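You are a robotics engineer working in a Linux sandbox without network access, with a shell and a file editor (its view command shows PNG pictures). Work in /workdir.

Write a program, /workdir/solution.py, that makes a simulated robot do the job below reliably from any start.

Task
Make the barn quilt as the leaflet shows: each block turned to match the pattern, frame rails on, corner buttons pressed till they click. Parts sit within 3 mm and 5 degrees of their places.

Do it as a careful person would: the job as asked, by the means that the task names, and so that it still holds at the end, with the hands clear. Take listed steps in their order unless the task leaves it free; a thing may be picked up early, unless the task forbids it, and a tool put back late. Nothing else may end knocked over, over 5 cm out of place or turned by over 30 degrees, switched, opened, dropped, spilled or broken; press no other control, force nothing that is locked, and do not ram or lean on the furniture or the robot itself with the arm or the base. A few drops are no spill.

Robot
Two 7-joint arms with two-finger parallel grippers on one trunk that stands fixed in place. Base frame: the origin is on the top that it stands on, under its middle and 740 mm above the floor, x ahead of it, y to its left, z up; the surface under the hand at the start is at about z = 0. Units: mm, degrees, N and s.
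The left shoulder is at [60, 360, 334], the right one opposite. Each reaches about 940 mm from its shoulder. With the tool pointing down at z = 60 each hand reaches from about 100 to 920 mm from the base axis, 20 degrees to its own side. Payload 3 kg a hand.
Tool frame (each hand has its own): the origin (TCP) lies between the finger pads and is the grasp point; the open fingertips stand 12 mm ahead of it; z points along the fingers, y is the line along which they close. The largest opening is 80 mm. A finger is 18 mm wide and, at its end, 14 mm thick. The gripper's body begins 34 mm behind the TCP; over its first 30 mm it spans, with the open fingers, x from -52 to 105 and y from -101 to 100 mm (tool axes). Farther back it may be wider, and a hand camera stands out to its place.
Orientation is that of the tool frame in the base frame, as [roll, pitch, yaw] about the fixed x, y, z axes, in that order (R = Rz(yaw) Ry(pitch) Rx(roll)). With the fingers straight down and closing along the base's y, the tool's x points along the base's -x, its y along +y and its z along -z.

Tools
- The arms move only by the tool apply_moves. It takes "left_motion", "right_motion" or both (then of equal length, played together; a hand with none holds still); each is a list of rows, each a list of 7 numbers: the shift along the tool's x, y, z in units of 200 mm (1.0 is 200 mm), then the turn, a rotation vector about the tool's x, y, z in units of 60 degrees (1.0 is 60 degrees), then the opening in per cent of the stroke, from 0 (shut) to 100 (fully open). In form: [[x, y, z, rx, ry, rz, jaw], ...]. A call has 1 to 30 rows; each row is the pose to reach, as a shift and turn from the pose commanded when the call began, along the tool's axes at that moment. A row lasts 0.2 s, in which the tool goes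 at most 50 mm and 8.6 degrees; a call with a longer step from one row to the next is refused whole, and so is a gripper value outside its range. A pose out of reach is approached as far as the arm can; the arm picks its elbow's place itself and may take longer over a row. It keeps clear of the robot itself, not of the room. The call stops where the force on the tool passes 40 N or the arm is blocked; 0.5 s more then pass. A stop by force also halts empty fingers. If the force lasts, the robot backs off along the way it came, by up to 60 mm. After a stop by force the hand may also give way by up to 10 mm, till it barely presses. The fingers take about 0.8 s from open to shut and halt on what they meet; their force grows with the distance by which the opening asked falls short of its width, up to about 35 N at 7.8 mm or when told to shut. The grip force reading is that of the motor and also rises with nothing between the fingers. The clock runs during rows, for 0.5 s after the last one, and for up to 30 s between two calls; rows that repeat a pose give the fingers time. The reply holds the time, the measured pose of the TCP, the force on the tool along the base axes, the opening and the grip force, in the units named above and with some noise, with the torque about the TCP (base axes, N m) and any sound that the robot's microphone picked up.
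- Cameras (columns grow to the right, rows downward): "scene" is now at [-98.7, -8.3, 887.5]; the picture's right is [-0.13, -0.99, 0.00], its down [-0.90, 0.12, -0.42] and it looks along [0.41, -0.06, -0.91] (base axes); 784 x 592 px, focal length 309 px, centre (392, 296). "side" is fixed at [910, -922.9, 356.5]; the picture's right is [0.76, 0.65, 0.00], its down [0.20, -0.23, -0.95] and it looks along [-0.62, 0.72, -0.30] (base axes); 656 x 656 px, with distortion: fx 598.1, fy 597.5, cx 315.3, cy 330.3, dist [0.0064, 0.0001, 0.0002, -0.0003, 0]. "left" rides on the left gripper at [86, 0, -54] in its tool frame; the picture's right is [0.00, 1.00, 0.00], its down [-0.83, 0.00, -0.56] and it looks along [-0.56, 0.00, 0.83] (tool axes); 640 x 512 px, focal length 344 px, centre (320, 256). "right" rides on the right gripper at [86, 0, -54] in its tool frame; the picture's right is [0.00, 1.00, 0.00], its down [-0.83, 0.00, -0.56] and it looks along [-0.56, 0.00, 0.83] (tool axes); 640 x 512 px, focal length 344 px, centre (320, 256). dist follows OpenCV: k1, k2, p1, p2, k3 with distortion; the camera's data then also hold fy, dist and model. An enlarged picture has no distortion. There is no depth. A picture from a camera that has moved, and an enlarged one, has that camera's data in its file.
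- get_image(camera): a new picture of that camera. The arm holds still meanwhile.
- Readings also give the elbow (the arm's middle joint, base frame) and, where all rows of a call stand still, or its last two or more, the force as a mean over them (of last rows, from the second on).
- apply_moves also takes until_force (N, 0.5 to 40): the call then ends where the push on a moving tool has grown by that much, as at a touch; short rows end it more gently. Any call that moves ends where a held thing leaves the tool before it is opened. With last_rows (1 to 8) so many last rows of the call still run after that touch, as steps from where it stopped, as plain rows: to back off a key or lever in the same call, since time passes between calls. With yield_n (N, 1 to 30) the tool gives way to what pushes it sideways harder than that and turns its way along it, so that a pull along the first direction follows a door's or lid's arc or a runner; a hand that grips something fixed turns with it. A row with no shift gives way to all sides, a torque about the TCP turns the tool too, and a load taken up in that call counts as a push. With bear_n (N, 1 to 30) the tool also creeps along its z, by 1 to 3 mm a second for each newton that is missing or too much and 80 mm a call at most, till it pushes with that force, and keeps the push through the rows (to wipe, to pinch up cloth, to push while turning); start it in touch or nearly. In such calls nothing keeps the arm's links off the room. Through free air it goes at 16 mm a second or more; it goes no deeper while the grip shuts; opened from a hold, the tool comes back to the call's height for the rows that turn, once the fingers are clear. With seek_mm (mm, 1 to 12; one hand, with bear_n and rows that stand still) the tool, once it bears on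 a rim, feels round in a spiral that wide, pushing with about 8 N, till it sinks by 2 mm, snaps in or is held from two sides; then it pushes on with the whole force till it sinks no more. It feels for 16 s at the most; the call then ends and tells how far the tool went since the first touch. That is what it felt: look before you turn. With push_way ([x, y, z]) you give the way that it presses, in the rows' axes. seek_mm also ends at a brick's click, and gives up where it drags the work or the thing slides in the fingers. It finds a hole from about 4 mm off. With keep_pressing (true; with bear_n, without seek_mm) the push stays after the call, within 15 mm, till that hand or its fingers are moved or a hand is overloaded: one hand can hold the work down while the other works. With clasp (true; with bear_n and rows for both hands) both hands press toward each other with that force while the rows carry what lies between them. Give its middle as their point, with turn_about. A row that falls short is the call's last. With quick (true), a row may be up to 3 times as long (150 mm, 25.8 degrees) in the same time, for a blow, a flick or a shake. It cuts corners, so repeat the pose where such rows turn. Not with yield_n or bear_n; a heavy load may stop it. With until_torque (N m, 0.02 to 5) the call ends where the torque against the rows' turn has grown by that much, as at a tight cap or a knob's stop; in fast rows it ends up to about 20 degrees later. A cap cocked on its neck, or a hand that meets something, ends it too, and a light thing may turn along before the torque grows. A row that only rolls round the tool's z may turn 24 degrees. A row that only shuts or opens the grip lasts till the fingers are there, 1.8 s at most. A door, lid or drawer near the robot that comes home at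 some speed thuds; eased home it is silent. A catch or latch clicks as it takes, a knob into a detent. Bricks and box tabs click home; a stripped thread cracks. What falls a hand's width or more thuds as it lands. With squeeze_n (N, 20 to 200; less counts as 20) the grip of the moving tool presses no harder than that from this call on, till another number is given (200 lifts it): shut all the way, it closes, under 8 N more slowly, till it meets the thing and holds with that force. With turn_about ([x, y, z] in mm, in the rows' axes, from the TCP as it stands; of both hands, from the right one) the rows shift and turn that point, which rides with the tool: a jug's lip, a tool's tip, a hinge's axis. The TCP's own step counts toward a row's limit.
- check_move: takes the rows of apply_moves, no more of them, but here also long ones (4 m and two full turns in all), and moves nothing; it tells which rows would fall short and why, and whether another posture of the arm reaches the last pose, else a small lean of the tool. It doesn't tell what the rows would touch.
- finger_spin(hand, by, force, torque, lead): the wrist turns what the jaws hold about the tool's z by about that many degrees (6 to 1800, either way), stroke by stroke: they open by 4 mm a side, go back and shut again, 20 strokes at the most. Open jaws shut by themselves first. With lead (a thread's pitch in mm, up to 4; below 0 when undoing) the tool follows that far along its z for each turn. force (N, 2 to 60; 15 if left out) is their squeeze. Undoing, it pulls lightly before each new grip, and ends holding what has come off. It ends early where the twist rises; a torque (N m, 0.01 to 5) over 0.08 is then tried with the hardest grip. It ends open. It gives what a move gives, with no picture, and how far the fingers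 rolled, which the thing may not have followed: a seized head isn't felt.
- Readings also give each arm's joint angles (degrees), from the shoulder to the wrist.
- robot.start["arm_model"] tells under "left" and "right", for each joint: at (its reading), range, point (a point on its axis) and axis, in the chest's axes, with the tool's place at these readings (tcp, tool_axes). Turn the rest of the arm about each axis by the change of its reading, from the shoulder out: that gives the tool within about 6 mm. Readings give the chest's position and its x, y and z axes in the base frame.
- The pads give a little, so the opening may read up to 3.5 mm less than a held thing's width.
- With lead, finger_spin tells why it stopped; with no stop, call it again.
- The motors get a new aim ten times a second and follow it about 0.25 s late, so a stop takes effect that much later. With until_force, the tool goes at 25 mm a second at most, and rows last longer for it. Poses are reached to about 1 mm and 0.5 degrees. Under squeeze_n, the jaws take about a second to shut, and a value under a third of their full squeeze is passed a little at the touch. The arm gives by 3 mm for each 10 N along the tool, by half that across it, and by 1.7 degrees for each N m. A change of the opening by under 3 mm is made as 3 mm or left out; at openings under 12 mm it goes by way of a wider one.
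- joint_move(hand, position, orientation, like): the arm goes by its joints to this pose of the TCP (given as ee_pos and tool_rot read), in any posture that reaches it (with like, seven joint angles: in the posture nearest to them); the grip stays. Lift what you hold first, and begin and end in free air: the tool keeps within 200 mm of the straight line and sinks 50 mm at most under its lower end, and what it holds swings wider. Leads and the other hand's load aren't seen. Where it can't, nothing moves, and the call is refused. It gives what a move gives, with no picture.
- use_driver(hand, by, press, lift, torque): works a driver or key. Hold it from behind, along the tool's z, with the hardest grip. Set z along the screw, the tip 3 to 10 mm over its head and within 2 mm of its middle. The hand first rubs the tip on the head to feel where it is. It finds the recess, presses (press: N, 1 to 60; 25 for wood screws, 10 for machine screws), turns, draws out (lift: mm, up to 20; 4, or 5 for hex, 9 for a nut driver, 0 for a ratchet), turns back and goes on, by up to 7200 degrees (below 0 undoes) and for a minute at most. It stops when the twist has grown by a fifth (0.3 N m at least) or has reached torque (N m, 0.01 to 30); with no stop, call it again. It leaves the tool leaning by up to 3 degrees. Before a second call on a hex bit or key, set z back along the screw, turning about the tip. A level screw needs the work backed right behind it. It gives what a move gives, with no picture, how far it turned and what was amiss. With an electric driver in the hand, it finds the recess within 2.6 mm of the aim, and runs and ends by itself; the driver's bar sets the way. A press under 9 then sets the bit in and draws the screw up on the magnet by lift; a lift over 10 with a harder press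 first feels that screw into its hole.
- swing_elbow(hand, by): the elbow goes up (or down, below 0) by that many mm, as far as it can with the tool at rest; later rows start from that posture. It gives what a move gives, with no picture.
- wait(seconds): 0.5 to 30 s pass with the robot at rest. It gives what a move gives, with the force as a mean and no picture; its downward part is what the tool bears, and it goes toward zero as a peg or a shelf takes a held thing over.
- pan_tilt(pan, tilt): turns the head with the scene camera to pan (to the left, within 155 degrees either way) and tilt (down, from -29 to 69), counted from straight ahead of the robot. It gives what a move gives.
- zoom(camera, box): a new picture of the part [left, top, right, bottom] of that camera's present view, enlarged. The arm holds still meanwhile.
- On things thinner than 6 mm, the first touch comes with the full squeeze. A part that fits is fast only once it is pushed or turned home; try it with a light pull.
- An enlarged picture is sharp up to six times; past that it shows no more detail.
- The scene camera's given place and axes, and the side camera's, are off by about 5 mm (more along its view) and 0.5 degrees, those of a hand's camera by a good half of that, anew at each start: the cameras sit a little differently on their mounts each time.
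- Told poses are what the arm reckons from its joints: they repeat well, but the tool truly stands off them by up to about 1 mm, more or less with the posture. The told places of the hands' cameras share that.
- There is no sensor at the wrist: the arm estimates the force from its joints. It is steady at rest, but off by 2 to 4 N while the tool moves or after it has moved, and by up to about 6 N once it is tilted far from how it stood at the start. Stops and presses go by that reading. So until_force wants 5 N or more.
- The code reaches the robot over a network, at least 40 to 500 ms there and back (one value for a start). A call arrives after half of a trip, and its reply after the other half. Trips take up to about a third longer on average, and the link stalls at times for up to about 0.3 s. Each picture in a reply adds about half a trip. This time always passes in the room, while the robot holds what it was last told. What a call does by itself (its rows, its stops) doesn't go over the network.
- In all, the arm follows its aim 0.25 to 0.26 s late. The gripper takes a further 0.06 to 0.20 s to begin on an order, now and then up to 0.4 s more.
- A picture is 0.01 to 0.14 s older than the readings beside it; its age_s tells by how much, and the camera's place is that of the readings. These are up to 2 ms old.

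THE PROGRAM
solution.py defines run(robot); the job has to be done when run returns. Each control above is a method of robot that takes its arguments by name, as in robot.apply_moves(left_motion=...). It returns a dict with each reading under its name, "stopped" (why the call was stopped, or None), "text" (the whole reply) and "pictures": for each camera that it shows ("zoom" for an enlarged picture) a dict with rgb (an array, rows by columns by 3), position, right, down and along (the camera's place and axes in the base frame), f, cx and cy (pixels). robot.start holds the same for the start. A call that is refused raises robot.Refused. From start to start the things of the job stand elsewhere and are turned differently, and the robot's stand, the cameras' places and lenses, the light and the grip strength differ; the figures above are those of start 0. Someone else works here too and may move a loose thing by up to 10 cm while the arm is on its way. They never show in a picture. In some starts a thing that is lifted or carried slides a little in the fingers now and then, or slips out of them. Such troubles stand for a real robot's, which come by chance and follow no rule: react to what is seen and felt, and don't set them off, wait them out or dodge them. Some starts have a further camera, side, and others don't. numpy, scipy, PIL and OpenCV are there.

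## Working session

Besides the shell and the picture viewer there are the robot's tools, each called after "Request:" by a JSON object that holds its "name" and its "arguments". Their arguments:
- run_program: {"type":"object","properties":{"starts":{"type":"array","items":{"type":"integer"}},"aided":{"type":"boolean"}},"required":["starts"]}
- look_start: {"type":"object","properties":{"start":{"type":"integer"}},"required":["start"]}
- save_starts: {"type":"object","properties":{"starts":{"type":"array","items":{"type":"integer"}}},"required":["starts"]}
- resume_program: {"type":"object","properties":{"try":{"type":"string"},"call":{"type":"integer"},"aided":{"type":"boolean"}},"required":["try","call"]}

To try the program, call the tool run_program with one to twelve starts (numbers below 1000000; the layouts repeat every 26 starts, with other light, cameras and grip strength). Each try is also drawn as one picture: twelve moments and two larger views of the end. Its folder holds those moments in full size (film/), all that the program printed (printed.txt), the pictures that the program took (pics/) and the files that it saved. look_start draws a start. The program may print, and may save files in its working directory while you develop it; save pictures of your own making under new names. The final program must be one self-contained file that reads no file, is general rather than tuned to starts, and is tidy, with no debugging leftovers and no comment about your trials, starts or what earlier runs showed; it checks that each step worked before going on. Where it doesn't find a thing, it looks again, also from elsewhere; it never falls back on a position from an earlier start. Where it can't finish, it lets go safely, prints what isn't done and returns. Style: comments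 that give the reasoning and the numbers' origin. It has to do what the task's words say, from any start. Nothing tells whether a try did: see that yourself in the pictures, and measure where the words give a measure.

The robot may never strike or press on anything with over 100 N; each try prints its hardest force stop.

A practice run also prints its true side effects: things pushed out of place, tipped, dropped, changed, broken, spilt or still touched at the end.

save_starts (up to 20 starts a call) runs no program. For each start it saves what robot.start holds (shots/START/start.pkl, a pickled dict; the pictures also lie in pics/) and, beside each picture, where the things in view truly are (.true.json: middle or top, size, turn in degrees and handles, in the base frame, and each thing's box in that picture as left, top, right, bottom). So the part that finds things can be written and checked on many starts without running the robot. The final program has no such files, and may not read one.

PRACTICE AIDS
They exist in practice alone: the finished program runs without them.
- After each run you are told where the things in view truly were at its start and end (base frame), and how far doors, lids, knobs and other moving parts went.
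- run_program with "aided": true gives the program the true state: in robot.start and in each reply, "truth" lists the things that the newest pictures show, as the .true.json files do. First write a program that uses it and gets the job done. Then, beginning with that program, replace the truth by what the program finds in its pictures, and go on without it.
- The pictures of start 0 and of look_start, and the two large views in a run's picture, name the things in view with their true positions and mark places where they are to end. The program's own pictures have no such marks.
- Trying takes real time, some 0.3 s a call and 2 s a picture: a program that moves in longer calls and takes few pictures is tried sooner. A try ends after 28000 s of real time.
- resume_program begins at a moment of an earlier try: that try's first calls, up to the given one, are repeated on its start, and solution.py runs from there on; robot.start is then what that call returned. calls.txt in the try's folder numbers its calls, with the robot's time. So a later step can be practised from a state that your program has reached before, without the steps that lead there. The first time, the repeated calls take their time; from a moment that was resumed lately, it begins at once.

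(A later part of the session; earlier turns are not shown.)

Request:
{"name": "run_program", "arguments": {"starts": [32,39,37,38,41,42,44,45], "aided": true}}

```text
start 32: the program ran to its end; ended at 1068 s after 769 calls; force stops 0; side effects: none; picture: runs/015_start32/film.png
truly, at the start (base frame, mm): quilt backing board middle [256.0, -210.0, 14.0], turned -88.0 degrees; yellow block middle [288.0, 48.0, 10.0], turned -80.0 degrees; blue striped block middle [120.0, -40.0, 10.0], turned 17.0 degrees; blue striped block middle [307.0, 158.0, 10.0], turned -105.0 degrees; blue striped block middle [386.0, 54.0, 10.0], turned 112.0 degrees; blue striped block middle [182.0, 179.0, 10.0], turned -175.0 degrees; red triangle block middle [391.0, 174.0, 10.0], turned 117.0 degrees; red triangle block middle [178.0, 80.0, 10.0], turned -86.0 degrees; red triangle block middle [292.0, -28.0, 10.0], turned 177.0 degrees; red triangle block middle [392.0, -42.0, 10.0], turned -27.0 degrees; green frame rail middle [224.0, -360.0, 10.0], turned -1.0 degrees; green frame rail middle [195.0, -435.0, 10.0], turned -4.0 degrees; green frame rail middle [256.0, -484.0, 10.0], turned -3.0 degrees; green frame rail middle [243.0, -562.0, 10.0], turned 2.0 degrees; white corner button middle [419.0, -394.0, 16.0], turned -70.0 degrees; white corner button middle [371.0, -344.0, 16.0], turned -73.0 degrees
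truly, at the end (base frame, mm): quilt backing board middle [332.0, -180.0, 14.0], turned -76.0 degrees; yellow block middle [332.0, -180.0, 22.0], turned 104.0 degrees; blue striped block middle [283.0, -192.0, 22.0], turned -76.0 degrees; blue striped block middle [320.0, -131.0, 22.0], turned -166.0 degrees; blue striped block middle [380.0, -168.0, 22.0], turned 104.0 degrees; blue striped block middle [344.0, -228.0, 22.0], turned 14.0 degrees; red triangle block middle [295.0, -240.0, 22.0], turned 14.0 degrees; red triangle block middle [392.0, -217.0, 22.0], turned 104.0 degrees; red triangle block middle [369.0, -120.0, 22.0], turned -166.0 degrees; red triangle block middle [271.0, -143.0, 22.0], turned -76.0 degrees; green frame rail middle [417.0, -159.0, 22.0], turned 104.0 degrees; green frame rail middle [247.0, -201.0, 22.0], turned 104.0 degrees; green frame rail middle [311.0, -95.0, 22.0], turned 14.0 degrees; green frame rail middle [352.0, -265.0, 22.0], turned 14.0 degrees; white corner button middle [396.0, -74.0, 28.0], turned -120.0 degrees; white corner button middle [226.0, -116.0, 28.0], turned -34.0 degrees
real 4295 cpu 82

start 39: the program ran to its end; ended at 804 s after 569 calls; force stops 0; side effects: none; picture: runs/015_start39/film.png
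truly, at the start (base frame, mm): quilt backing board middle [303.0, -254.0, 14.0], turned -48.0 degrees; yellow block middle [194.0, -32.0, 10.0], turned -45.0 degrees; blue striped block middle [137.0, -177.0, 10.0], turned 58.0 degrees; blue striped block middle [106.0, 29.0, 10.0], turned -66.0 degrees; blue striped block middle [240.0, 20.0, 10.0], turned 127.0 degrees; blue striped block middle [-4.0, -123.0, 10.0], turned -139.0 degrees; red triangle block middle [208.0, 100.0, 10.0], turned 155.0 degrees; red triangle block middle [74.0, -88.0, 10.0], turned -39.0 degrees; red triangle block middle [234.0, -94.0, 10.0], turned -126.0 degrees; red triangle block middle [360.0, -32.0, 10.0], turned 7.0 degrees; green frame rail middle [433.0, -353.0, 10.0], turned 30.0 degrees; green frame rail middle [434.0, -449.0, 10.0], turned 46.0 degrees; green frame rail middle [540.0, -443.0, 10.0], turned 50.0 degrees; green frame rail middle [490.0, -560.0, 10.0], turned 45.0 degrees; white corner button middle [447.0, -190.0, 16.0], turned -52.0 degrees; white corner button middle [576.0, -270.0, 16.0], turned -20.0 degrees
truly, at the end (base frame, mm): quilt backing board middle [363.0, -226.0, 14.0], turned -48.0 degrees; yellow block middle [363.0, -226.0, 22.0], turned -49.0 degrees; blue striped block middle [396.0, -264.0, 22.0], turned 42.0 degrees; blue striped block middle [326.0, -260.0, 22.0], turned -48.0 degrees; blue striped block middle [400.0, -193.0, 22.0], turned 132.0 degrees; blue striped block middle [330.0, -189.0, 22.0], turned -138.0 degrees; red triangle block middle [434.0, -230.0, 22.0], turned 132.0 degrees; red triangle block middle [359.0, -297.0, 22.0], turned 42.0 degrees; red triangle block middle [292.0, -222.0, 22.0], turned -48.0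 degrees; red triangle block middle [367.0, -156.0, 22.0], turned -138.0 degrees; green frame rail middle [421.0, -291.0, 22.0], turned 42.0 degrees; green frame rail middle [428.0, -168.0, 22.0], turned 132.0 degrees; green frame rail middle [298.0, -284.0, 22.0], turned -48.0 degrees; green frame rail middle [305.0, -161.0, 22.0], turned 42.0 degrees; white corner button middle [370.0, -103.0, 28.0], turned -9.0 degrees; white corner button middle [487.0, -233.0, 28.0], turned -11.0 degrees
real 3366 cpu 53

start 37: the program ran to its end; ended at 933 s after 622 calls; force stops 1, the hardest at 40 N; side effects: none; picture: runs/015_start37/film.png
truly, at the start (base frame, mm): quilt backing board middle [260.0, -252.0, 14.0], turned -79.0 degrees; yellow block middle [317.0, 21.0, 10.0], turned -89.0 degrees; blue striped block middle [144.0, -79.0, 10.0], turned 12.0 degrees; blue striped block middle [287.0, 111.0, 10.0], turned -100.0 degrees; blue striped block middle [408.0, 14.0, 10.0], turned 105.0 degrees; blue striped block middle [91.0, 57.0, 10.0], turned -169.0 degrees; red triangle block middle [395.0, 94.0, 10.0], turned 69.0 degrees; red triangle block middle [169.0, 2.0, 10.0], turned -82.0 degrees; red triangle block middle [277.0, -86.0, 10.0], turned -173.0 degrees; red triangle block middle [367.0, -84.0, 10.0], turned 4.0 degrees; green frame rail middle [212.0, -423.0, 10.0], turned -13.0 degrees; green frame rail middle [172.0, -483.0, 10.0], turned -1.0 degrees; green frame rail middle [229.0, -546.0, 10.0], turned -5.0 degrees; green frame rail middle [219.0, -645.0, 10.0], turned 19.0 degrees; white corner button middle [441.0, -310.0, 16.0], turned -100.0 degrees; white corner button middle [437.0, -435.0, 16.0], turned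 -73.0 degrees
truly, at the end (base frame, mm): quilt backing board middle [320.0, -147.0, 14.0], turned -79.0 degrees; yellow block middle [320.0, -147.0, 22.0], turned -79.0 degrees; blue striped block middle [329.0, -196.0, 22.0], turned 11.0 degrees; blue striped block middle [310.0, -98.0, 22.0], turned -169.0 degrees; blue striped block middle [369.0, -137.0, 22.0], turned 101.0 degrees; blue striped block middle [271.0, -156.0, 22.0], turned -79.0 degrees; red triangle block middle [261.0, -107.0, 22.0], turned -79.0 degrees; red triangle block middle [359.0, -88.0, 22.0], turned -169.0 degrees; red triangle block middle [280.0, -206.0, 22.0], turned 11.0 degrees; red triangle block middle [378.0, -186.0, 22.0], turned 101.0 degrees; green frame rail middle [406.0, -130.0, 22.0], turned 101.0 degrees; green frame rail middle [234.0, -164.0, 22.0], turned 101.0 degrees; green frame rail middle [337.0, -232.0, 22.0], turned 11.0 degrees; green frame rail middle [303.0, -61.0, 22.0], turned -169.0 degrees; white corner button middle [422.0, -216.0, 28.0], turned -94.0 degrees; white corner button middle [389.0, -44.0, 28.0], turned -32.0 degrees
real 3868 cpu 62

start 38: the program ran to its end; ended at 875 s after 545 calls; force stops 0; side effects: none; picture: runs/015_start38/film.png
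truly, at the start (base frame, mm): quilt backing board middle [311.0, -252.0, 14.0], turned -27.0 degrees; yellow block middle [175.0, -43.0, 10.0], turned -33.0 degrees; blue striped block middle [142.0, -178.0, 10.0], turned 35.0 degrees; blue striped block middle [112.0, 20.0, 10.0], turned -63.0 degrees; blue striped block middle [347.0, 57.0, 10.0], turned 106.0 degrees; blue striped block middle [24.0, -160.0, 10.0], turned -96.0 degrees; red triangle block middle [161.0, 109.0, 10.0], turned 158.0 degrees; red triangle block middle [117.0, -96.0, 10.0], turned -53.0 degrees; red triangle block middle [227.0, -94.0, 10.0], turned -141.0 degrees; red triangle block middle [262.0, -17.0, 10.0], turned 68.0 degrees; green frame rail middle [443.0, -355.0, 10.0], turned 50.0 degrees; green frame rail middle [444.0, -447.0, 10.0], turned 52.0 degrees; green frame rail middle [514.0, -474.0, 10.0], turned 37.0 degrees; green frame rail middle [602.0, -499.0, 10.0], turned 70.0 degrees; white corner button middle [522.0, -341.0, 16.0], turned -41.0 degrees; white corner button middle [528.0, -214.0, 16.0], turned -48.0 degrees
truly, at the end (base frame, mm): quilt backing board middle [357.0, -193.0, 14.0], turned -27.0 degrees; yellow block middle [357.0, -193.0, 22.0], turned -117.0 degrees; blue striped block middle [402.0, -215.0, 22.0], turned 64.0 degrees; blue striped block middle [335.0, -238.0, 22.0], turned -26.0 degrees; blue striped block middle [380.0, -148.0, 22.0], turned 153.0 degrees; blue striped block middle [313.0, -171.0, 22.0], turned -117.0 degrees; red triangle block middle [424.0, -171.0, 22.0], turned 153.0 degrees; red triangle block middle [290.0, -215.0, 22.0], turned -27.0 degrees; red triangle block middle [380.0, -260.0, 22.0], turned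 63.0 degrees; red triangle block middle [335.0, -126.0, 22.0], turned -117.0 degrees; green frame rail middle [435.0, -232.0, 22.0], turned 63.0 degrees; green frame rail middle [397.0, -115.0, 22.0], turned 153.0 degrees; green frame rail middle [279.0, -154.0, 22.0], turned 63.0 degrees; green frame rail middle [318.0, -271.0, 22.0], turned -27.0 degrees; white corner button middle [319.0, -75.0, 28.0], turned -7.0 degrees; white corner button middle [475.0, -154.0, 28.0], turned -39.0 degrees
real 3482 cpu 61

start 41: the program ran to its end; ended at 1091 s after 636 calls; force stops 0; side effects: none; picture: runs/015_start41/film.png
truly, at the start (base frame, mm): quilt backing board middle [283.0, -251.0, 14.0], turned -111.0 degrees; yellow block middle [249.0, -10.0, 10.0], turned -80.0 degrees; blue striped block middle [95.0, -192.0, 10.0], turned 34.0 degrees; blue striped block middle [251.0, 99.0, 10.0], turned -113.0 degrees; blue striped block middle [381.0, -11.0, 10.0], turned 86.0 degrees; blue striped block middle [122.0, 87.0, 10.0], turned 168.0 degrees; red triangle block middle [336.0, 99.0, 10.0], turned 74.0 degrees; red triangle block middle [149.0, -58.0, 10.0], turned -76.0 degrees; red triangle block middle [248.0, -80.0, 10.0], turned 175.0 degrees; red triangle block middle [333.0, -80.0, 10.0], turned -2.0 degrees; green frame rail middle [198.0, -435.0, 10.0], turned 2.0 degrees; green frame rail middle [203.0, -480.0, 10.0], turned -1.0 degrees; green frame rail middle [151.0, -555.0, 10.0], turned -2.0 degrees; green frame rail middle [180.0, -606.0, 10.0], turned -1.0 degrees; white corner button middle [398.0, -428.0, 16.0], turned -114.0 degrees; white corner button middle [345.0, -480.0, 16.0], turned -116.0 degrees
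truly, at the end (base frame, mm): quilt backing board middle [298.0, -132.0, 14.0], turned -111.0 degrees; yellow block middle [298.0, -132.0, 22.0], turned -111.0 degrees; blue striped block middle [280.0, -179.0, 22.0], turned -21.0 degrees; blue striped block middle [315.0, -86.0, 22.0], turned 159.0 degrees; blue striped block middle [344.0, -150.0, 22.0], turned 69.0 degrees; blue striped block middle [251.0, -114.0, 22.0], turned -111.0 degrees; red triangle block middle [362.0, -104.0, 22.0], turned 159.0 degrees; red triangle block middle [233.0, -161.0, 22.0], turned -21.0 degrees; red triangle block middle [326.0, -197.0, 22.0], turned 69.0 degrees; red triangle block middle [269.0, -68.0, 22.0], turned -112.0 degrees; green frame rail middle [379.0, -164.0, 22.0], turned 69.0 degrees; green frame rail middle [266.0, -214.0, 22.0], turned -21.0 degrees; green frame rail middle [216.0, -101.0, 22.0], turned 69.0 degrees; green frame rail middle [329.0, -51.0, 22.0], turned -21.0 degrees; white corner button middle [184.0, -182.0, 28.0], turned 72.0 degrees; white corner button middle [348.0, -245.0, 28.0], turned -103.0 degrees
real 4193 cpu 62

start 42: the program ran to its end; ended at 1010 s after 596 calls; force stops 0; side effects: none; picture: runs/015_start42/film.png
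truly, at the start (base frame, mm): quilt backing board middle [377.0, -220.0, 14.0], turned -35.0 degrees; yellow block middle [171.0, -39.0, 10.0], turned -31.0 degrees; blue striped block middle [174.0, -241.0, 10.0], turned 50.0 degrees; blue striped block middle [87.0, 64.0, 10.0], turned -30.0 degrees; blue striped block middle [284.0, 80.0, 10.0], turned 124.0 degrees; blue striped block middle [45.0, -198.0, 10.0], turned -162.0 degrees; red triangle block middle [217.0, 148.0, 10.0], turned 149.0 degrees; red triangle block middle [66.0, -77.0, 10.0], turned -62.0 degrees; red triangle block middle [199.0, -155.0, 10.0], turned -143.0 degrees; red triangle block middle [248.0, -76.0, 10.0], turned 26.0 degrees; green frame rail middle [454.0, -363.0, 10.0], turned 53.0 degrees; green frame rail middle [493.0, -401.0, 10.0], turned 48.0 degrees; green frame rail middle [523.0, -457.0, 10.0], turned 35.0 degrees; green frame rail middle [559.0, -529.0, 10.0], turned 64.0 degrees; white corner button middle [535.0, -293.0, 16.0], turned -27.0 degrees; white corner button middle [589.0, -262.0, 16.0], turned -14.0 degrees
truly, at the end (base frame, mm): quilt backing board middle [377.0, -220.0, 14.0], turned -35.0 degrees; yellow block middle [377.0, -220.0, 22.0], turned -35.0 degrees; blue striped block middle [336.0, -192.0, 22.0], turned -125.0 degrees; blue striped block middle [349.0, -261.0, 22.0], turned -35.0 degrees; blue striped block middle [406.0, -179.0, 22.0], turned 145.0 degrees; blue striped block middle [418.0, -249.0, 22.0], turned 55.0 degrees; red triangle block middle [447.0, -208.0, 22.0], turned 145.0 degrees; red triangle block middle [308.0, -232.0, 22.0], turned -35.0 degrees; red triangle block middle [389.0, -290.0, 22.0], turned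 54.0 degrees; red triangle block middle [365.0, -151.0, 22.0], turned -125.0 degrees; green frame rail middle [449.0, -271.0, 22.0], turned 55.0 degrees; green frame rail middle [428.0, -149.0, 22.0], turned 145.0 degrees; green frame rail middle [306.0, -170.0, 22.0], turned 55.0 degrees; green frame rail middle [327.0, -292.0, 22.0], turned -35.0 degrees; white corner button middle [499.0, -199.0, 28.0], turned -1.0 degrees; white corner button middle [356.0, -98.0, 28.0], turned 11.0 degrees
real 4112 cpu 55

start 44: the program ran to its end; ended at 797 s after 422 calls; force stops 8, the hardest at 60 N; side effects: none; picture: runs/015_start44/film.png
truly, at the start (base frame, mm): quilt backing board middle [274.0, -87.0, 14.0], turned -92.0 degrees; yellow block middle [311.0, 145.0, 10.0], turned -83.0 degrees; blue striped block middle [122.0, 16.0, 10.0], turned -5.0 degrees; blue striped block middle [305.0, 239.0, 10.0], turned -104.0 degrees; blue striped block middle [450.0, 164.0, 10.0], turned 117.0 degrees; blue striped block middle [83.0, 238.0, 10.0], turned 147.0 degrees; red triangle block middle [442.0, 261.0, 10.0], turned 125.0 degrees; red triangle block middle [224.0, 176.0, 10.0], turned -124.0 degrees; red triangle block middle [200.0, 76.0, 10.0], turned 165.0 degrees; red triangle block middle [387.0, 82.0, 10.0], turned 15.0 degrees; green frame rail middle [177.0, -262.0, 10.0], turned 23.0 degrees; green frame rail middle [254.0, -335.0, 10.0], turned -4.0 degrees; green frame rail middle [232.0, -395.0, 10.0], turned -6.0 degrees; green frame rail middle [222.0, -474.0, 10.0], turned 14.0 degrees; white corner button middle [316.0, -258.0, 16.0], turned -123.0 degrees; white corner button middle [405.0, -230.0, 16.0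], turned -71.0 degrees
truly, at the end (base frame, mm): quilt backing board middle [273.0, -88.0, 14.0], turned -92.0 degrees; yellow block middle [273.0, -88.0, 22.0], turned 88.0 degrees; blue striped block middle [271.0, -138.0, 22.0], turned -2.0 degrees; blue striped block middle [323.0, -90.0, 22.0], turned 88.0 degrees; blue striped block middle [275.0, -38.0, 22.0], turned 178.0 degrees; blue striped block middle [83.0, 238.0, 10.0], turned 147.0 degrees; red triangle block middle [442.0, 261.0, 10.0], turned 125.0 degrees; red triangle block middle [224.0, 176.0, 10.0], turned -124.0 degrees; red triangle block middle [200.0, 76.0, 10.0], turned 165.0 degrees; red triangle block middle [387.0, 82.0, 10.0], turned 15.0 degrees; green frame rail middle [177.0, -262.0, 10.0], turned 23.0 degrees; green frame rail middle [254.0, -335.0, 10.0], turned -4.0 degrees; green frame rail middle [232.0, -395.0, 10.0], turned -6.0 degrees; green frame rail middle [222.0, -474.0, 10.0], turned 14.0 degrees; white corner button middle [316.0, -258.0, 16.0], turned -123.0 degrees; white corner button middle [405.0, -230.0, 16.0], turned -71.0 degrees
real 2809 cpu 85

start 45: the program ran to its end; ended at 788 s after 542 calls; force stops 0; side effects: none; picture: runs/015_start45/film.png
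truly, at the start (base frame, mm): quilt backing board middle [302.0, -254.0, 14.0], turned -48.0 degrees; yellow block middle [183.0, -31.0, 10.0], turned -31.0 degrees; blue striped block middle [144.0, -180.0, 10.0], turned 79.0 degrees; blue striped block middle [86.0, 41.0, 10.0], turned -34.0 degrees; blue striped block middle [227.0, 38.0, 10.0], turned 141.0 degrees; blue striped block middle [-31.0, -129.0, 10.0], turned -118.0 degrees; red triangle block middle [189.0, 132.0, 10.0], turned 123.0 degrees; red triangle block middle [56.0, -101.0, 10.0], turned -40.0 degrees; red triangle block middle [226.0, -102.0, 10.0], turned -146.0 degrees; red triangle block middle [410.0, -52.0, 10.0], turned 40.0 degrees; green frame rail middle [412.0, -351.0, 10.0], turned 54.0 degrees; green frame rail middle [481.0, -425.0, 10.0], turned 42.0 degrees; green frame rail middle [486.0, -488.0, 10.0], turned 47.0 degrees; green frame rail middle [586.0, -516.0, 10.0], turned 72.0 degrees; white corner button middle [557.0, -265.0, 16.0], turned -21.0 degrees; white corner button middle [499.0, -280.0, 16.0], turned -14.0 degrees
truly, at the end (base frame, mm): quilt backing board middle [362.0, -207.0, 14.0], turned -48.0 degrees; yellow block middle [362.0, -207.0, 22.0], turned -47.0 degrees; blue striped block middle [396.0, -244.0, 22.0], turned 42.0 degrees; blue striped block middle [325.0, -241.0, 22.0], turned -48.0 degrees; blue striped block middle [399.0, -173.0, 22.0], turned 132.0 degrees; blue striped block middle [328.0, -170.0, 22.0], turned -138.0 degrees; red triangle block middle [433.0, -210.0, 22.0], turned 132.0 degrees; red triangle block middle [291.0, -204.0, 22.0], turned -48.0 degrees; red triangle block middle [365.0, -137.0, 22.0], turned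 -138.0 degrees; red triangle block middle [359.0, -278.0, 22.0], turned 42.0 degrees; green frame rail middle [421.0, -272.0, 22.0], turned -138.0 degrees; green frame rail middle [303.0, -142.0, 22.0], turned 42.0 degrees; green frame rail middle [297.0, -266.0, 22.0], turned -48.0 degrees; green frame rail middle [427.0, -148.0, 22.0], turned 132.0 degrees; white corner button middle [368.0, -83.0, 28.0], turned 22.0 degrees; white corner button middle [486.0, -213.0, 28.0], turned -3.0 degrees
real 3406 cpu 89
```

```bash
cd /workdir; for r in 32 39 37 38 41 42 44 45; do echo == $r; grep -E "^\[[0-9]+\] [0-9]+ s:" runs/015_start$r/log.txt | grep -v "is in place" | cut -c1-130; done; cut -c1-300 /tmp/fake_trouble.txt | grep -v "^[0-9]* OK"
```

```text
== 32
[43] 56 s: the right hand has set a red triangle block aside
[52] 66 s: the board is not where it was
[89] 114 s: the board is slid into easy reach
[100] 127 s: a part has slipped out of the fingers
[129] 170 s: the right hand has set a yellow block aside
[253] 344 s: the right hand has set a blue striped block aside
[498] 670 s: the right hand has set a frame rail aside
[511] 684 s: a part has slipped out of the fingers
[562] 759 s: a part has slipped out of the fingers
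[591] 810 s: the right hand has set a corner button aside
[618] 854 s: the right hand has set a corner button aside
[644] 897 s: the right hand has set a corner button aside
[769] 1067 s: the quilt is finished
== 39
[43] 62 s: the right hand has set a corner button aside
[62] 84 s: the board is slid into easy reach
[188] 261 s: the right hand has set a blue striped block aside
[419] 582 s: the fingers met something on the way down
[569] 804 s: the quilt is finished
== 37
[45] 73 s: the right hand has set a red triangle block aside
[64] 102 s: the right hand has set a red triangle block aside
[73] 112 s: the board is not where it was
[103] 151 s: the right hand has set a corner button aside
[122] 174 s: the board is slid into easy reach
[480] 717 s: the right hand has set a frame rail aside
[622] 932 s: the quilt is finished
== 38
[55] 81 s: the board is slid into easy reach
[88] 130 s: the thing is not where it was
[189] 304 s: the right hand has set a blue striped block aside
[545] 874 s: the quilt is finished
== 41
[45] 74 s: the right hand has set a yellow block aside
[64] 107 s: the right hand has set a red triangle block aside
[83] 139 s: the right hand has set a red triangle block aside
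[102] 168 s: the board is slid into easy reach
[229] 377 s: the right hand has set a blue striped block aside
[489] 821 s: the right hand has set a frame rail aside
[636] 1090 s: the quilt is finished
== 42
[89] 150 s: a part has slipped out of the fingers
[122] 214 s: the right hand has set a blue striped block aside
[170] 296 s: the right hand has set a blue striped block aside
[216] 372 s: the right hand has set a blue striped block aside
[337] 578 s: a part has slipped out of the fingers
[596] 1009 s: the quilt is finished
== 44
[37] 63 s: a part has slipped out of the fingers
[60] 114 s: a part has slipped out of the fingers
[89] 180 s: the right hand has set a yellow block aside
[112] 226 s: a part has slipped out of the fingers
[131] 262 s: the thing is not where it was
[238] 451 s: no blue striped block can be reached
[254] 480 s: the right hand fell short of its aim: stopped in row 2 (right hand): the force on the tool passed its limit at 56 N (
[272] 517 s: the left hand fell short of its aim: stopped in row 2 (left hand): the force on the tool passed its limit at 47 N (th
[273] 519 s: no blue striped block can be reached
[289] 546 s: the right hand fell short of its aim: stopped in row 2 (right hand): the force on the tool passed its limit at 43 N (
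[298] 565 s: the left hand fell short of its aim: stopped in row 1 (left hand): the arm was blocked (hand on the robot's body); th
[299] 567 s: no blue striped block can be reached
[315] 595 s: the right hand fell short of its aim: stopped in row 2 (right hand): the force on the tool passed its limit at 45 N (
[324] 615 s: the left hand fell short of its aim: out of reach
[325] 616 s: no blue striped block can be reached
[341] 645 s: the right hand fell short of its aim: stopped in row 2 (right hand): the force on the tool passed its limit at 47 N (
[350] 665 s: the left hand fell short of its aim: out of reach
[351] 666 s: no blue striped block can be reached
[367] 694 s: the right hand fell short of its aim: stopped in row 2 (right hand): the force on the tool passed its limit at 60 N (
[376] 713 s: the left hand fell short of its aim: out of reach
[377] 715 s: no blue striped block can be reached
[393] 742 s: the right hand fell short of its aim: stopped in row 2 (right hand): the force on the tool passed its limit at 43 N (
[402] 760 s: the left hand fell short of its aim: out of reach
[403] 762 s: no blue striped block can be reached
[419] 790 s: the right hand fell short of its aim: stopped in row 2 (right hand): the force on the tool passed its limit at 45 N (
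[422] 796 s: not done: 1 x blue striped block, 4 x red triangle block, 4 x frame rail, 4 x corner button
== 45
[43] 54 s: the board is slid into easy reach
[120] 162 s: there is no way for the right arm
[142] 220 s: the right hand has set a blue striped block aside
[542] 788 s: the quilt is finished
6 FAIL2 t=603 cpu=35 e=0.3  ['fell corner button 50->32', 'fell yellow block 35->24', 'fell blue striped block 50->24'] #1 a part has slipped out of fingers, #2 corner button does not sit in its , Rc, SLIDE, #5 a part has slipped out of fingers, #6 fingers met something on way down, Ry, #10 a part h
```

```bash
cd /workdir && cat dev/calls.py dev/f.sh dev/show.py dev/real.py | cut -c1-220; python dev/calls.py 015_start44 238-275 | cut -c1-330
```

```text
import pickle,sys,numpy as np
np.set_printoptions(suppress=True,precision=1,linewidth=200,legacy='1.25')
L=pickle.load(open(f'/workdir/runs/{sys.argv[1]}/calls.pkl','rb'))
for rng in sys.argv[2:]:
  a,b=(rng.split('-')*2)[:2]
  for k in range(int(a),min(int(b)+1,len(L))):
    n,kw,r=L[k]
    if isinstance(r,str): print(k,n,'REFUSED',r[:200]);continue
    h=kw.get('hand') or ('left' if 'left_motion' in kw else 'right')
    if n=='wait': continue
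    if n in('get_image','zoom'):
        print(k,n,kw.get('camera'));continue
    if n=='check_move': print(k,n,r['text'][:300].replace('\n',' '));continue
    q=np.array(r[h+'_joint angles'])*([1,1,1,-1,1,-1,1] if h=='right' else [-1,1,-1,-1,-1,-1,-1])+[0,0,0,0,0,180,45 if h=='right' else -45]
    ex=[l for l in r['text'].split('\n') if not l.startswith(('left','right','chest','head','time_s'))]
    like=np.int32(np.array(kw['like'])*([1,1,1,-1,1,-1,1] if h=='right' else [-1,1,-1,-1,-1,-1,-1])+[0,0,0,0,0,180,45 if h=='right' else -45]) if 'like' in kw else len(kw.get(h+'_motion',[]))
    print(k,n[:5],h[0],like,r['time_s'],r[h+'_ee_pos'],np.int32(r[h+'_tool_rot']),np.int32(q),'w',r[h+'_width'],'F',r[h+'_contact_force'],' | '.join(ex)[:170])
f () 
{ 
    awk -F'[][]' -v a=$2 -v b=$3 '$2>=a && $2<=b' runs/$1/log.txt | sed -E 's/([0-9]\.[0-9]{2})[0-9]+/\1/g; s/stopped in row [0-9]+ \(right hand\): //; s/"the force on the tool changed.*//' | cut -c1-170
}
exec(open('/workdir/dev/real.py').read())
R=Run(sys.argv[1]);ims=[]
for i in sys.argv[3:]:
    i=max(R.pics(0,int(i)));im=R.pic(i)['rgb'][:,:,::-1].copy();cv2.putText(im,str(i),(5,25),0,.8,(0,255,255),2);ims.append(im)
c=min(3,len(ims));sheet(ims,c,'/tmp/o.png',float(sys.argv[2]))
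# rebuild views of a recorded real run
exec(open('/workdir/dev/load.py').read());exec(open('/workdir/dev/world.py').read());exec(open('/workdir/dev/diag.py').read())
import os
class Run:
    def __init__(s,name):
        s.dir=f'/workdir/runs/{name}';s.L=pickle.load(open(s.dir+'/calls.pkl','rb'));s.cams={n:Camera() for n in ('scene','left','right')}
        files=sorted(glob.glob(s.dir+'/pics/*.json'));s.files={}
        meta=[(f,json.load(open(f))) for f in files if 'true' not in f];k=0
        for i,(n,kw,r) in enumerate(s.L):
            if n in('get_image','zoom'):
                c,p=list(r['pictures'].items())[0]
                for j in range(k,len(meta)):
                    f,m=meta[j]
                    if f.endswith('_'+c+'.json') and np.allclose(m['position'],p['position'],atol=.11) and np.allclose(m['along'],p['along'],atol=2e-3): s.files[i]=f[:-5]+'.png';k=j+1;break
    def pic(s,i):
        n,kw,r=s.L[i];c,p=list(r['pictures'].items())[0];return dict(p,rgb=cv2.imread(s.files[i])[:,:,::-1].copy())
    def reading(s,i):
        while not isinstance(s.L[i][2],dict) or 'right_joint angles' not in s.L[i][2] or s.L[i][0]=='check_move': i-=1
        return s.L[i][2]
    def tool(s,i,h='right'):
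        r=s.reading(i);return pose(r[h+'_ee_pos'],Rotation.from_euler('xyz',r[h+'_tool_rot'],degrees=True).as_matrix())
    def view(s,i):
        name=s.L[i][1]['camera'];r=s.reading(i);v=View(s.pic(i),s.cams[name]);hide_robot(v,postures(r),name)
        if name!='scene': hide_fingers(v,r[name+'_width'])
        return v
    def truth(s,i): return s.L[i][2].get('truth')
    def pics(s,a=0,b=10**6): return [i for i in s.files if a<=i<=b]
    def board_truth(s,i):
        t=[t for t in s.truth(i) or [] if t['name'][0]=='q'];return flat(*t[0]['centre'][:2],t[0]['yaw']) if t else []
    def calib(s,h='right'):
        I=[i for i in s.pics() if s.L[i][1]['camera']==h][:3];b=Board(s.board_truth(I[0]));calibrate(s.cams[h],[s.view(i) for i in I],b,(circle(130,0)+b.T[:3,3])[:,:2]);return b
    def grips(s,h='right'):
        """calls in which the fingers shut on something"""
        return [i for i,(n,kw,r) in enumerate(s.L) if n=='apply_moves' and isinstance(r,dict) and h+'_motion' in kw and kw[h+'_motion'][0][6]==0 and r[h+'_width']>15 and s.reading(i-1)[h+'_width']>r[h+'_width']+4]
    def board_at(s,i):
        """the board with its filled places, by the truth of the pictures up to call i"""
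        T=next(T for k in range(i,-1,-1) if isinstance(s.L[k][2],dict) for T in [s.board_truth(k)] if len(T));b=Board(T)
        for k in range(max(i-400,0),i+1):
            for t in (isinstance(s.L[k][2],dict) and s.truth(k)) or []:
                if t['name'] in NAME and abs(t['foot_top_z'][0]-12)<1.5:
                    B=s.board_truth(k);B=B if len(B) else T
                    for p in b.open_places(NAME[t['name']]):
                        if gap(B@p.on_board,shift(*t['centre']))<5: p.filled=True
        return b
def edges_pic(v,T,pieces,span=1.5):
    im=canvas(v);e=Edges(v,T,pieces,span);m=e.misfit(T)[0];sk=v.sketch(T,pieces).labels;im[cv2.morphologyEx(sk,cv2.MORPH_GRADIENT,np.ones((2,2)))>0]=(255,255,0)
    for p,d in zip(e.targets,m): cv2.circle(im,tuple(np.int32(p)),2,(0,255,0) if abs(d)<1.5 else (0,0,255),-1)
    return im
def fine_board(R,i):
    """board pose from the truth of the board and its seated parts in this reply"""
    tr=R.truth(i) or [];T=R.board_truth(i)
    if not len(T): return None
    b=R.board_at(i);A=[[0,0]];B=[T[:2,3]]
    for t in tr:
        for p in b.places:
            if NAME.get(t['name']) is p.kind and abs(t['foot_top_z'][0]-12)<1.5 and gap(T@p.on_board,shift(*t['centre']))<5: A.append(p.on_board[:2,3]);B.append(t['centre'][:2])
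    A,B=np.array(A,float),np.array(B,float);a,c=A-A.mean(0),B-B.mean(0);y0=np.radians(yaw_of(T))
    y=np.arctan2((a[:,0]*c[:,1]-a[:,1]*c[:,0]).sum()+1e4*np.sin(y0),(a*c).sum()+1e4*np.cos(y0));U=turn(2,np.degrees(y));U[:2,3]=B.mean(0)-U[:2,:2]@A.mean(0);b.T=U;return b

def load_snap(name,call):
    seen={}
    def mk(o):
        if isinstance(o,tuple) and len(o)==2 and isinstance(o[0],str) and o[0]=='KIND': return _kind(o[1])
        if isinstance(o,tuple) and len(o)==4 and isinstance(o[0],str) and o[0]=='OBJ':
            if o[2] not in seen: C=globals()[o[1]];seen[o[2]]=x=C.__new__(C);x.__dict__.update({k:mk(v) for k,v in o[3].items()})
            return seen[o[2]]
        if isinstance(o,dict): return {k:mk(v) for k,v in o.items()}
        if isinstance(o,list): return [mk(v) for v in o]
        return o
    return mk(pickle.load(open(f'/workdir/runs/{name}/snap{call}.pkl','rb')))
238 get_image right
239 joint r [  13  -15    8 -120   10   99  -53] 457.0 [472.8, -155.3, 428.3] [175   8 -62] [  12  -15    9 -120   10   99  -53] w 0.0 F [-1.3, -1.3, -0.9] 
240 joint r [  0 -18   0 -75   0  57   0] 459.4 [405.4, -360.5, 731.8] [ 179    0 -135] [  0 -18   0 -75   0  57   0] w 0.0 F [2.6, 0.4, -1.0] 
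242 get_image scene
243 zoom scene
244 zoom scene
245 zoom scene
246 zoom scene
247 zoom scene
248 zoom scene
249 joint r [  12   11   27 -100   25  106   50] 471.5 [480.1, 83.7, 385.6] [ 151   -8 -151] [  12   11   27 -100   25  106   50] w 0.0 F [1.3, -1.8, 0.7] 
250 joint r [  25   40   54 -125   51  156  100] 473.9 [96.4, 228.5, 122.7] [179 -51 147] [  25   40   55 -125   51  156   99] w 0.0 F [2.6, -0.1, 1.2] 
252 get_image right
253 apply r 1 478.3 [94.3, 225.1, 122.8] [179 -52 147] [  25   40   55 -126   52  156   99] w 67.5 F [-1.3, -13.8, 2.1] 
254 apply r 2 479.6 [88.8, 222.0, 111.9] [179 -52 149] [  25   42   55 -126   52  157   97] w 67.5 F [-2.4, -10.2, -5.1] stops so far: 1, the hardest at 56 N | stopped in row 2 (right hand): the force on the tool passed its limit at 56 N (the readings are from after the stop) (hand on the r
255 apply r 1 481.0 [92.8, 225.8, 115.3] [178 -52 149] [  25   42   55 -125   51  157   97] w 30.0 F [2.7, -0.4, 0.6] stops so far: 1, the hardest at 56 N
256 joint r [  12   12   27 -100   25  107   48] 484.3 [479.7, 84.5, 379.9] [ 150   -7 -150] [  12   11   27 -100   26  107   48] w 30.0 F [0.3, -1.1, 1.1] stops so far: 1, the hardest at 56 N
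257 joint r [  0 -18   0 -75   0  57   0] 486.6 [405.8, -360.1, 731.1] [ 179    0 -135] [  0 -18   0 -75   0  57   0] w 30.0 F [1.3, 1.9, 1.5] stops so far: 1, the hardest at 56 N
258 joint l [ -39   -4   -3 -104   -5   97  -48] 489.0 [431.8, -18.2, 458.6] [-174   -3  141] [ -36   -4   -6 -104   -6   97  -48] w 30.5 F [1.2, 0.9, 0.9] stops so far: 1, the hardest at 56 N
259 joint l [ -54    9   -6 -133  -11  137  -97] 491.3 [279.5, -88.2, 160.3] [179 -10 179] [ -54    9   -7 -133  -11  137  -98] w 30.5 F [0.8, 0.5, 1.3] stops so far: 1, the hardest at 56 N
261 get_image left
262 joint l [ -75    8    7 -135   13  140   17] 497.6 [268.3, -92.5, 160.7] [180 -10  39] [ -68    8    1 -135   14  140   16] w 30.5 F [0.2, 1.1, -0.3] stops so far: 1, the hardest at 56 N
264 get_image left
265 joint l [ -65    4    1 -146    2  160  128] 503.6 [270.5, -81.7, 160.8] [179  -9 -60] [ -66    4    1 -146    1  160  129] w 30.5 F [1.4, -0.1, 0.0] stops so far: 1, the hardest at 56 N
267 get_image left
268 joint l [ -38   -9  -16 -171  -20  110  -49] 511.8 [96.9, 228.8, 123.2] [179 -51 147] [ -39  -10  -15 -171  -19  110  -49] w 30.5 F [-0.8, -1.8, -0.2] stops so far: 1, the hardest at 56 N
270 get_image left
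271 apply l 1 516.1 [95.7, 225.7, 123.1] [-179  -51  147] [ -39   -9  -15 -171  -20  110  -49] w 67.5 F [-8.5, -12.7, -2.4] stops so far: 1, the hardest at 56 N
272 apply l 2 517.4 [96.0, 224.5, 113.9] [177 -52 149] [ -39   -6  -15 -170  -20  112  -51] w 64.5 F [0.9, -2.8, 0.1] stops so far: 2, the hardest at 56 N | stopped in row 2 (left hand): the force on the tool passed its limit at 47 N (the readings are from after the stop) (hand on the ro
273 apply l 1 519.0 [96.0, 224.2, 113.3] [178 -52 148] [ -39   -5  -15 -170  -20  112  -50] w 30.5 F [0.4, -0.6, -0.6] stops so far: 2, the hardest at 56 N
274 joint l [ -32  -11   -7 -122  -10   84  -25] 522.9 [336.6, 77.5, 378.5] [-162  -21  118] [ -32  -12   -7 -122  -10   84  -25] w 30.5 F [0.1, -0.1, -0.4] stops so far: 2, the hardest at 56 N
275 joint l [-25 -18   0 -75   0  57   0] 525.4 [373.6, 214.1, 731.2] [-180    0  109] [-27 -18   1 -75   0  56   0] w 30.5 F [0.5, -0.9, -1.1] stops so far: 2, the hardest at 56 N
```

View /workdir/runs/015_start44/film.png

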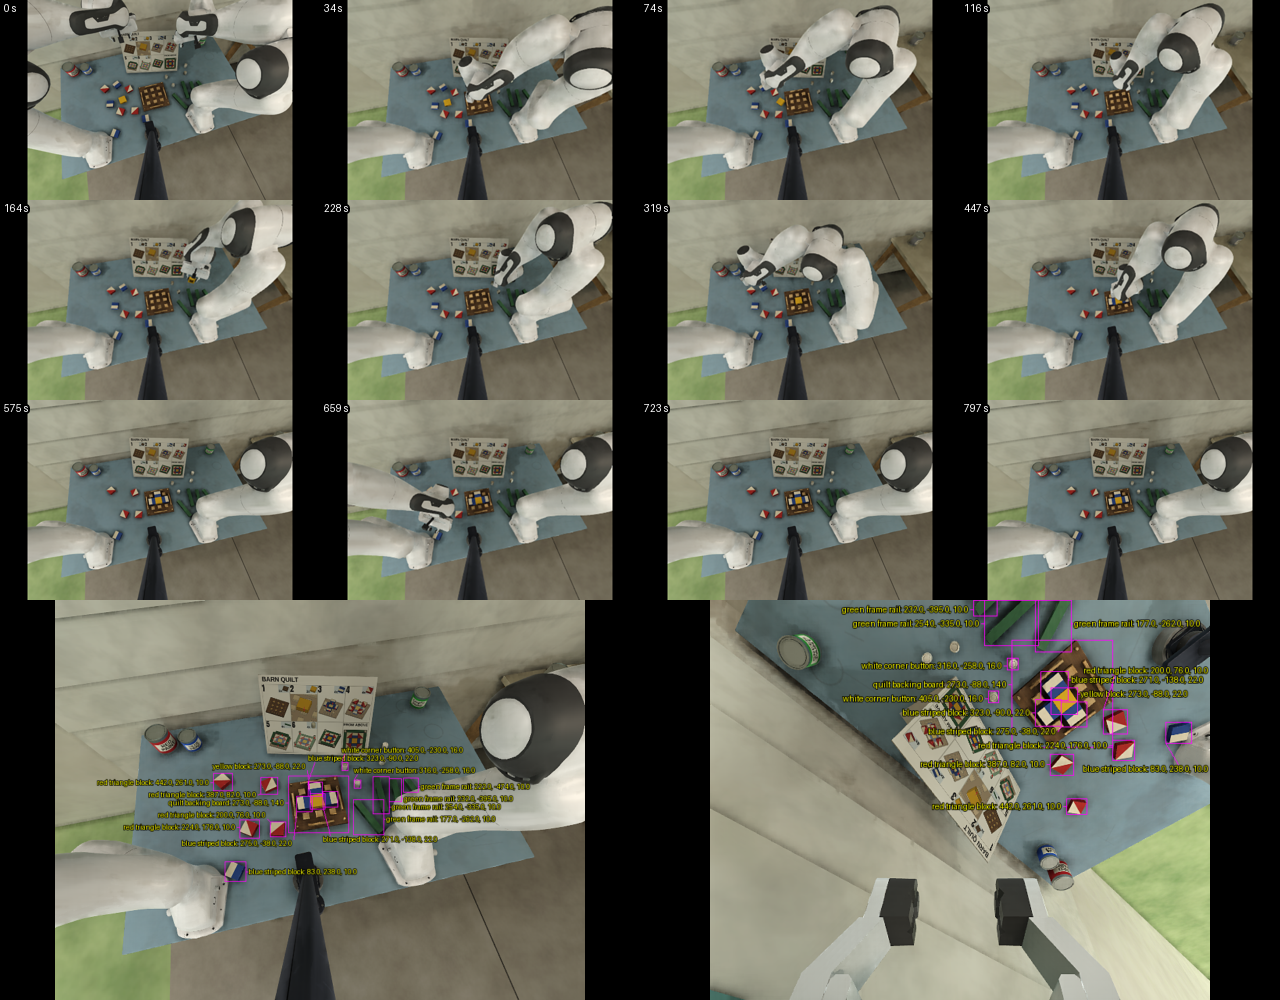

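```bash
cd /workdir && python - <<'EOF'
import pickle
L=pickle.load(open('/workdir/runs/015_start44/calls.pkl','rb'))
for k in (254,272,289,298,315,324,341,367):
    n,kw,r=L[k];h='left' if 'left_motion' in kw else 'right'
    p=L[k-1][2]
    print(k,h,p[h+'_ee_pos'],p[h+'_tool_rot'],p[h+'_contact_force'],p[h+'_width'],'->',r[h+'_ee_pos'],[l for l in r['text'].split('\n') if not l.startswith(('left','right','chest','head','time_s','stops so'))])
EOF
python dev/show.py 015_start44 0.8 252 270 245 248; ls runs/015_start44/film
```

```text
254 right [94.3, 225.1, 122.8] [179.8, -52.0, 147.7] [-1.3, -13.8, 2.1] 67.5 -> [88.8, 222.0, 111.9] ["stopped in row 2 (right hand): the force on the tool passed its limit at 56 N (the readings are from after the stop) (hand on the robot's body); the commanded pose is now the measured one"]
272 left [95.7, 225.7, 123.1] [-179.8, -51.7, 147.7] [-8.5, -12.7, -2.4] 67.5 -> [96.0, 224.5, 113.9] ["stopped in row 2 (left hand): the force on the tool passed its limit at 47 N (the readings are from after the stop) (hand on the robot's body); the commanded pose is now the measured one"]
289 right [94.3, 225.5, 123.5] [179.8, -52.0, 147.7] [-2.1, -13.4, 3.7] 67.0 -> [92.0, 223.8, 115.8] ["stopped in row 2 (right hand): the force on the tool passed its limit at 43 N (the readings are from after the stop) (hand on the robot's body); the commanded pose is now the measured one"]
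298 left [98.6, 225.5, 122.7] [179.8, -51.8, 147.4] [-2.2, -6.8, -0.9] 68.8 -> [98.5, 225.3, 122.6] ["stopped in row 1 (left hand): the arm was blocked (hand on the robot's body); the commanded pose is now the measured one"]
315 right [94.7, 225.2, 122.8] [-179.9, -52.0, 147.6] [-0.8, -11.3, 3.2] 67.2 -> [92.8, 224.1, 114.4] ["stopped in row 2 (right hand): the force on the tool passed its limit at 45 N (the readings are from after the stop) (hand on the robot's body); the commanded pose is now the measured one"]
324 left [98.2, 226.0, 123.2] [180.0, -51.9, 147.2] [-1.0, -7.7, -0.5] 68.5 -> [97.6, 225.8, 120.8] []
341 right [95.0, 225.2, 122.8] [-179.6, -52.1, 147.3] [0.5, -11.7, 3.2] 67.5 -> [91.8, 223.3, 113.1] ["stopped in row 2 (right hand): the force on the tool passed its limit at 47 N (the readings are from after the stop) (hand on the robot's body); the commanded pose is now the measured one"]
367 right [94.8, 226.0, 123.1] [-179.9, -52.1, 147.3] [-0.7, -13.8, 3.1] 67.5 -> [88.5, 221.8, 109.8] ["stopped in row 2 (right hand): the force on the tool passed its limit at 60 N (the readings are from after the stop) (hand on the robot's body); the commanded pose is now the measured one"]
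00_0s.png
01_34s.png
02_74s.png
03_116s.png
04_164s.png
05_228s.png
06_319s.png
07_447s.png
08_575s.png
09_659s.png
10_723s.png
11_797s.png
```

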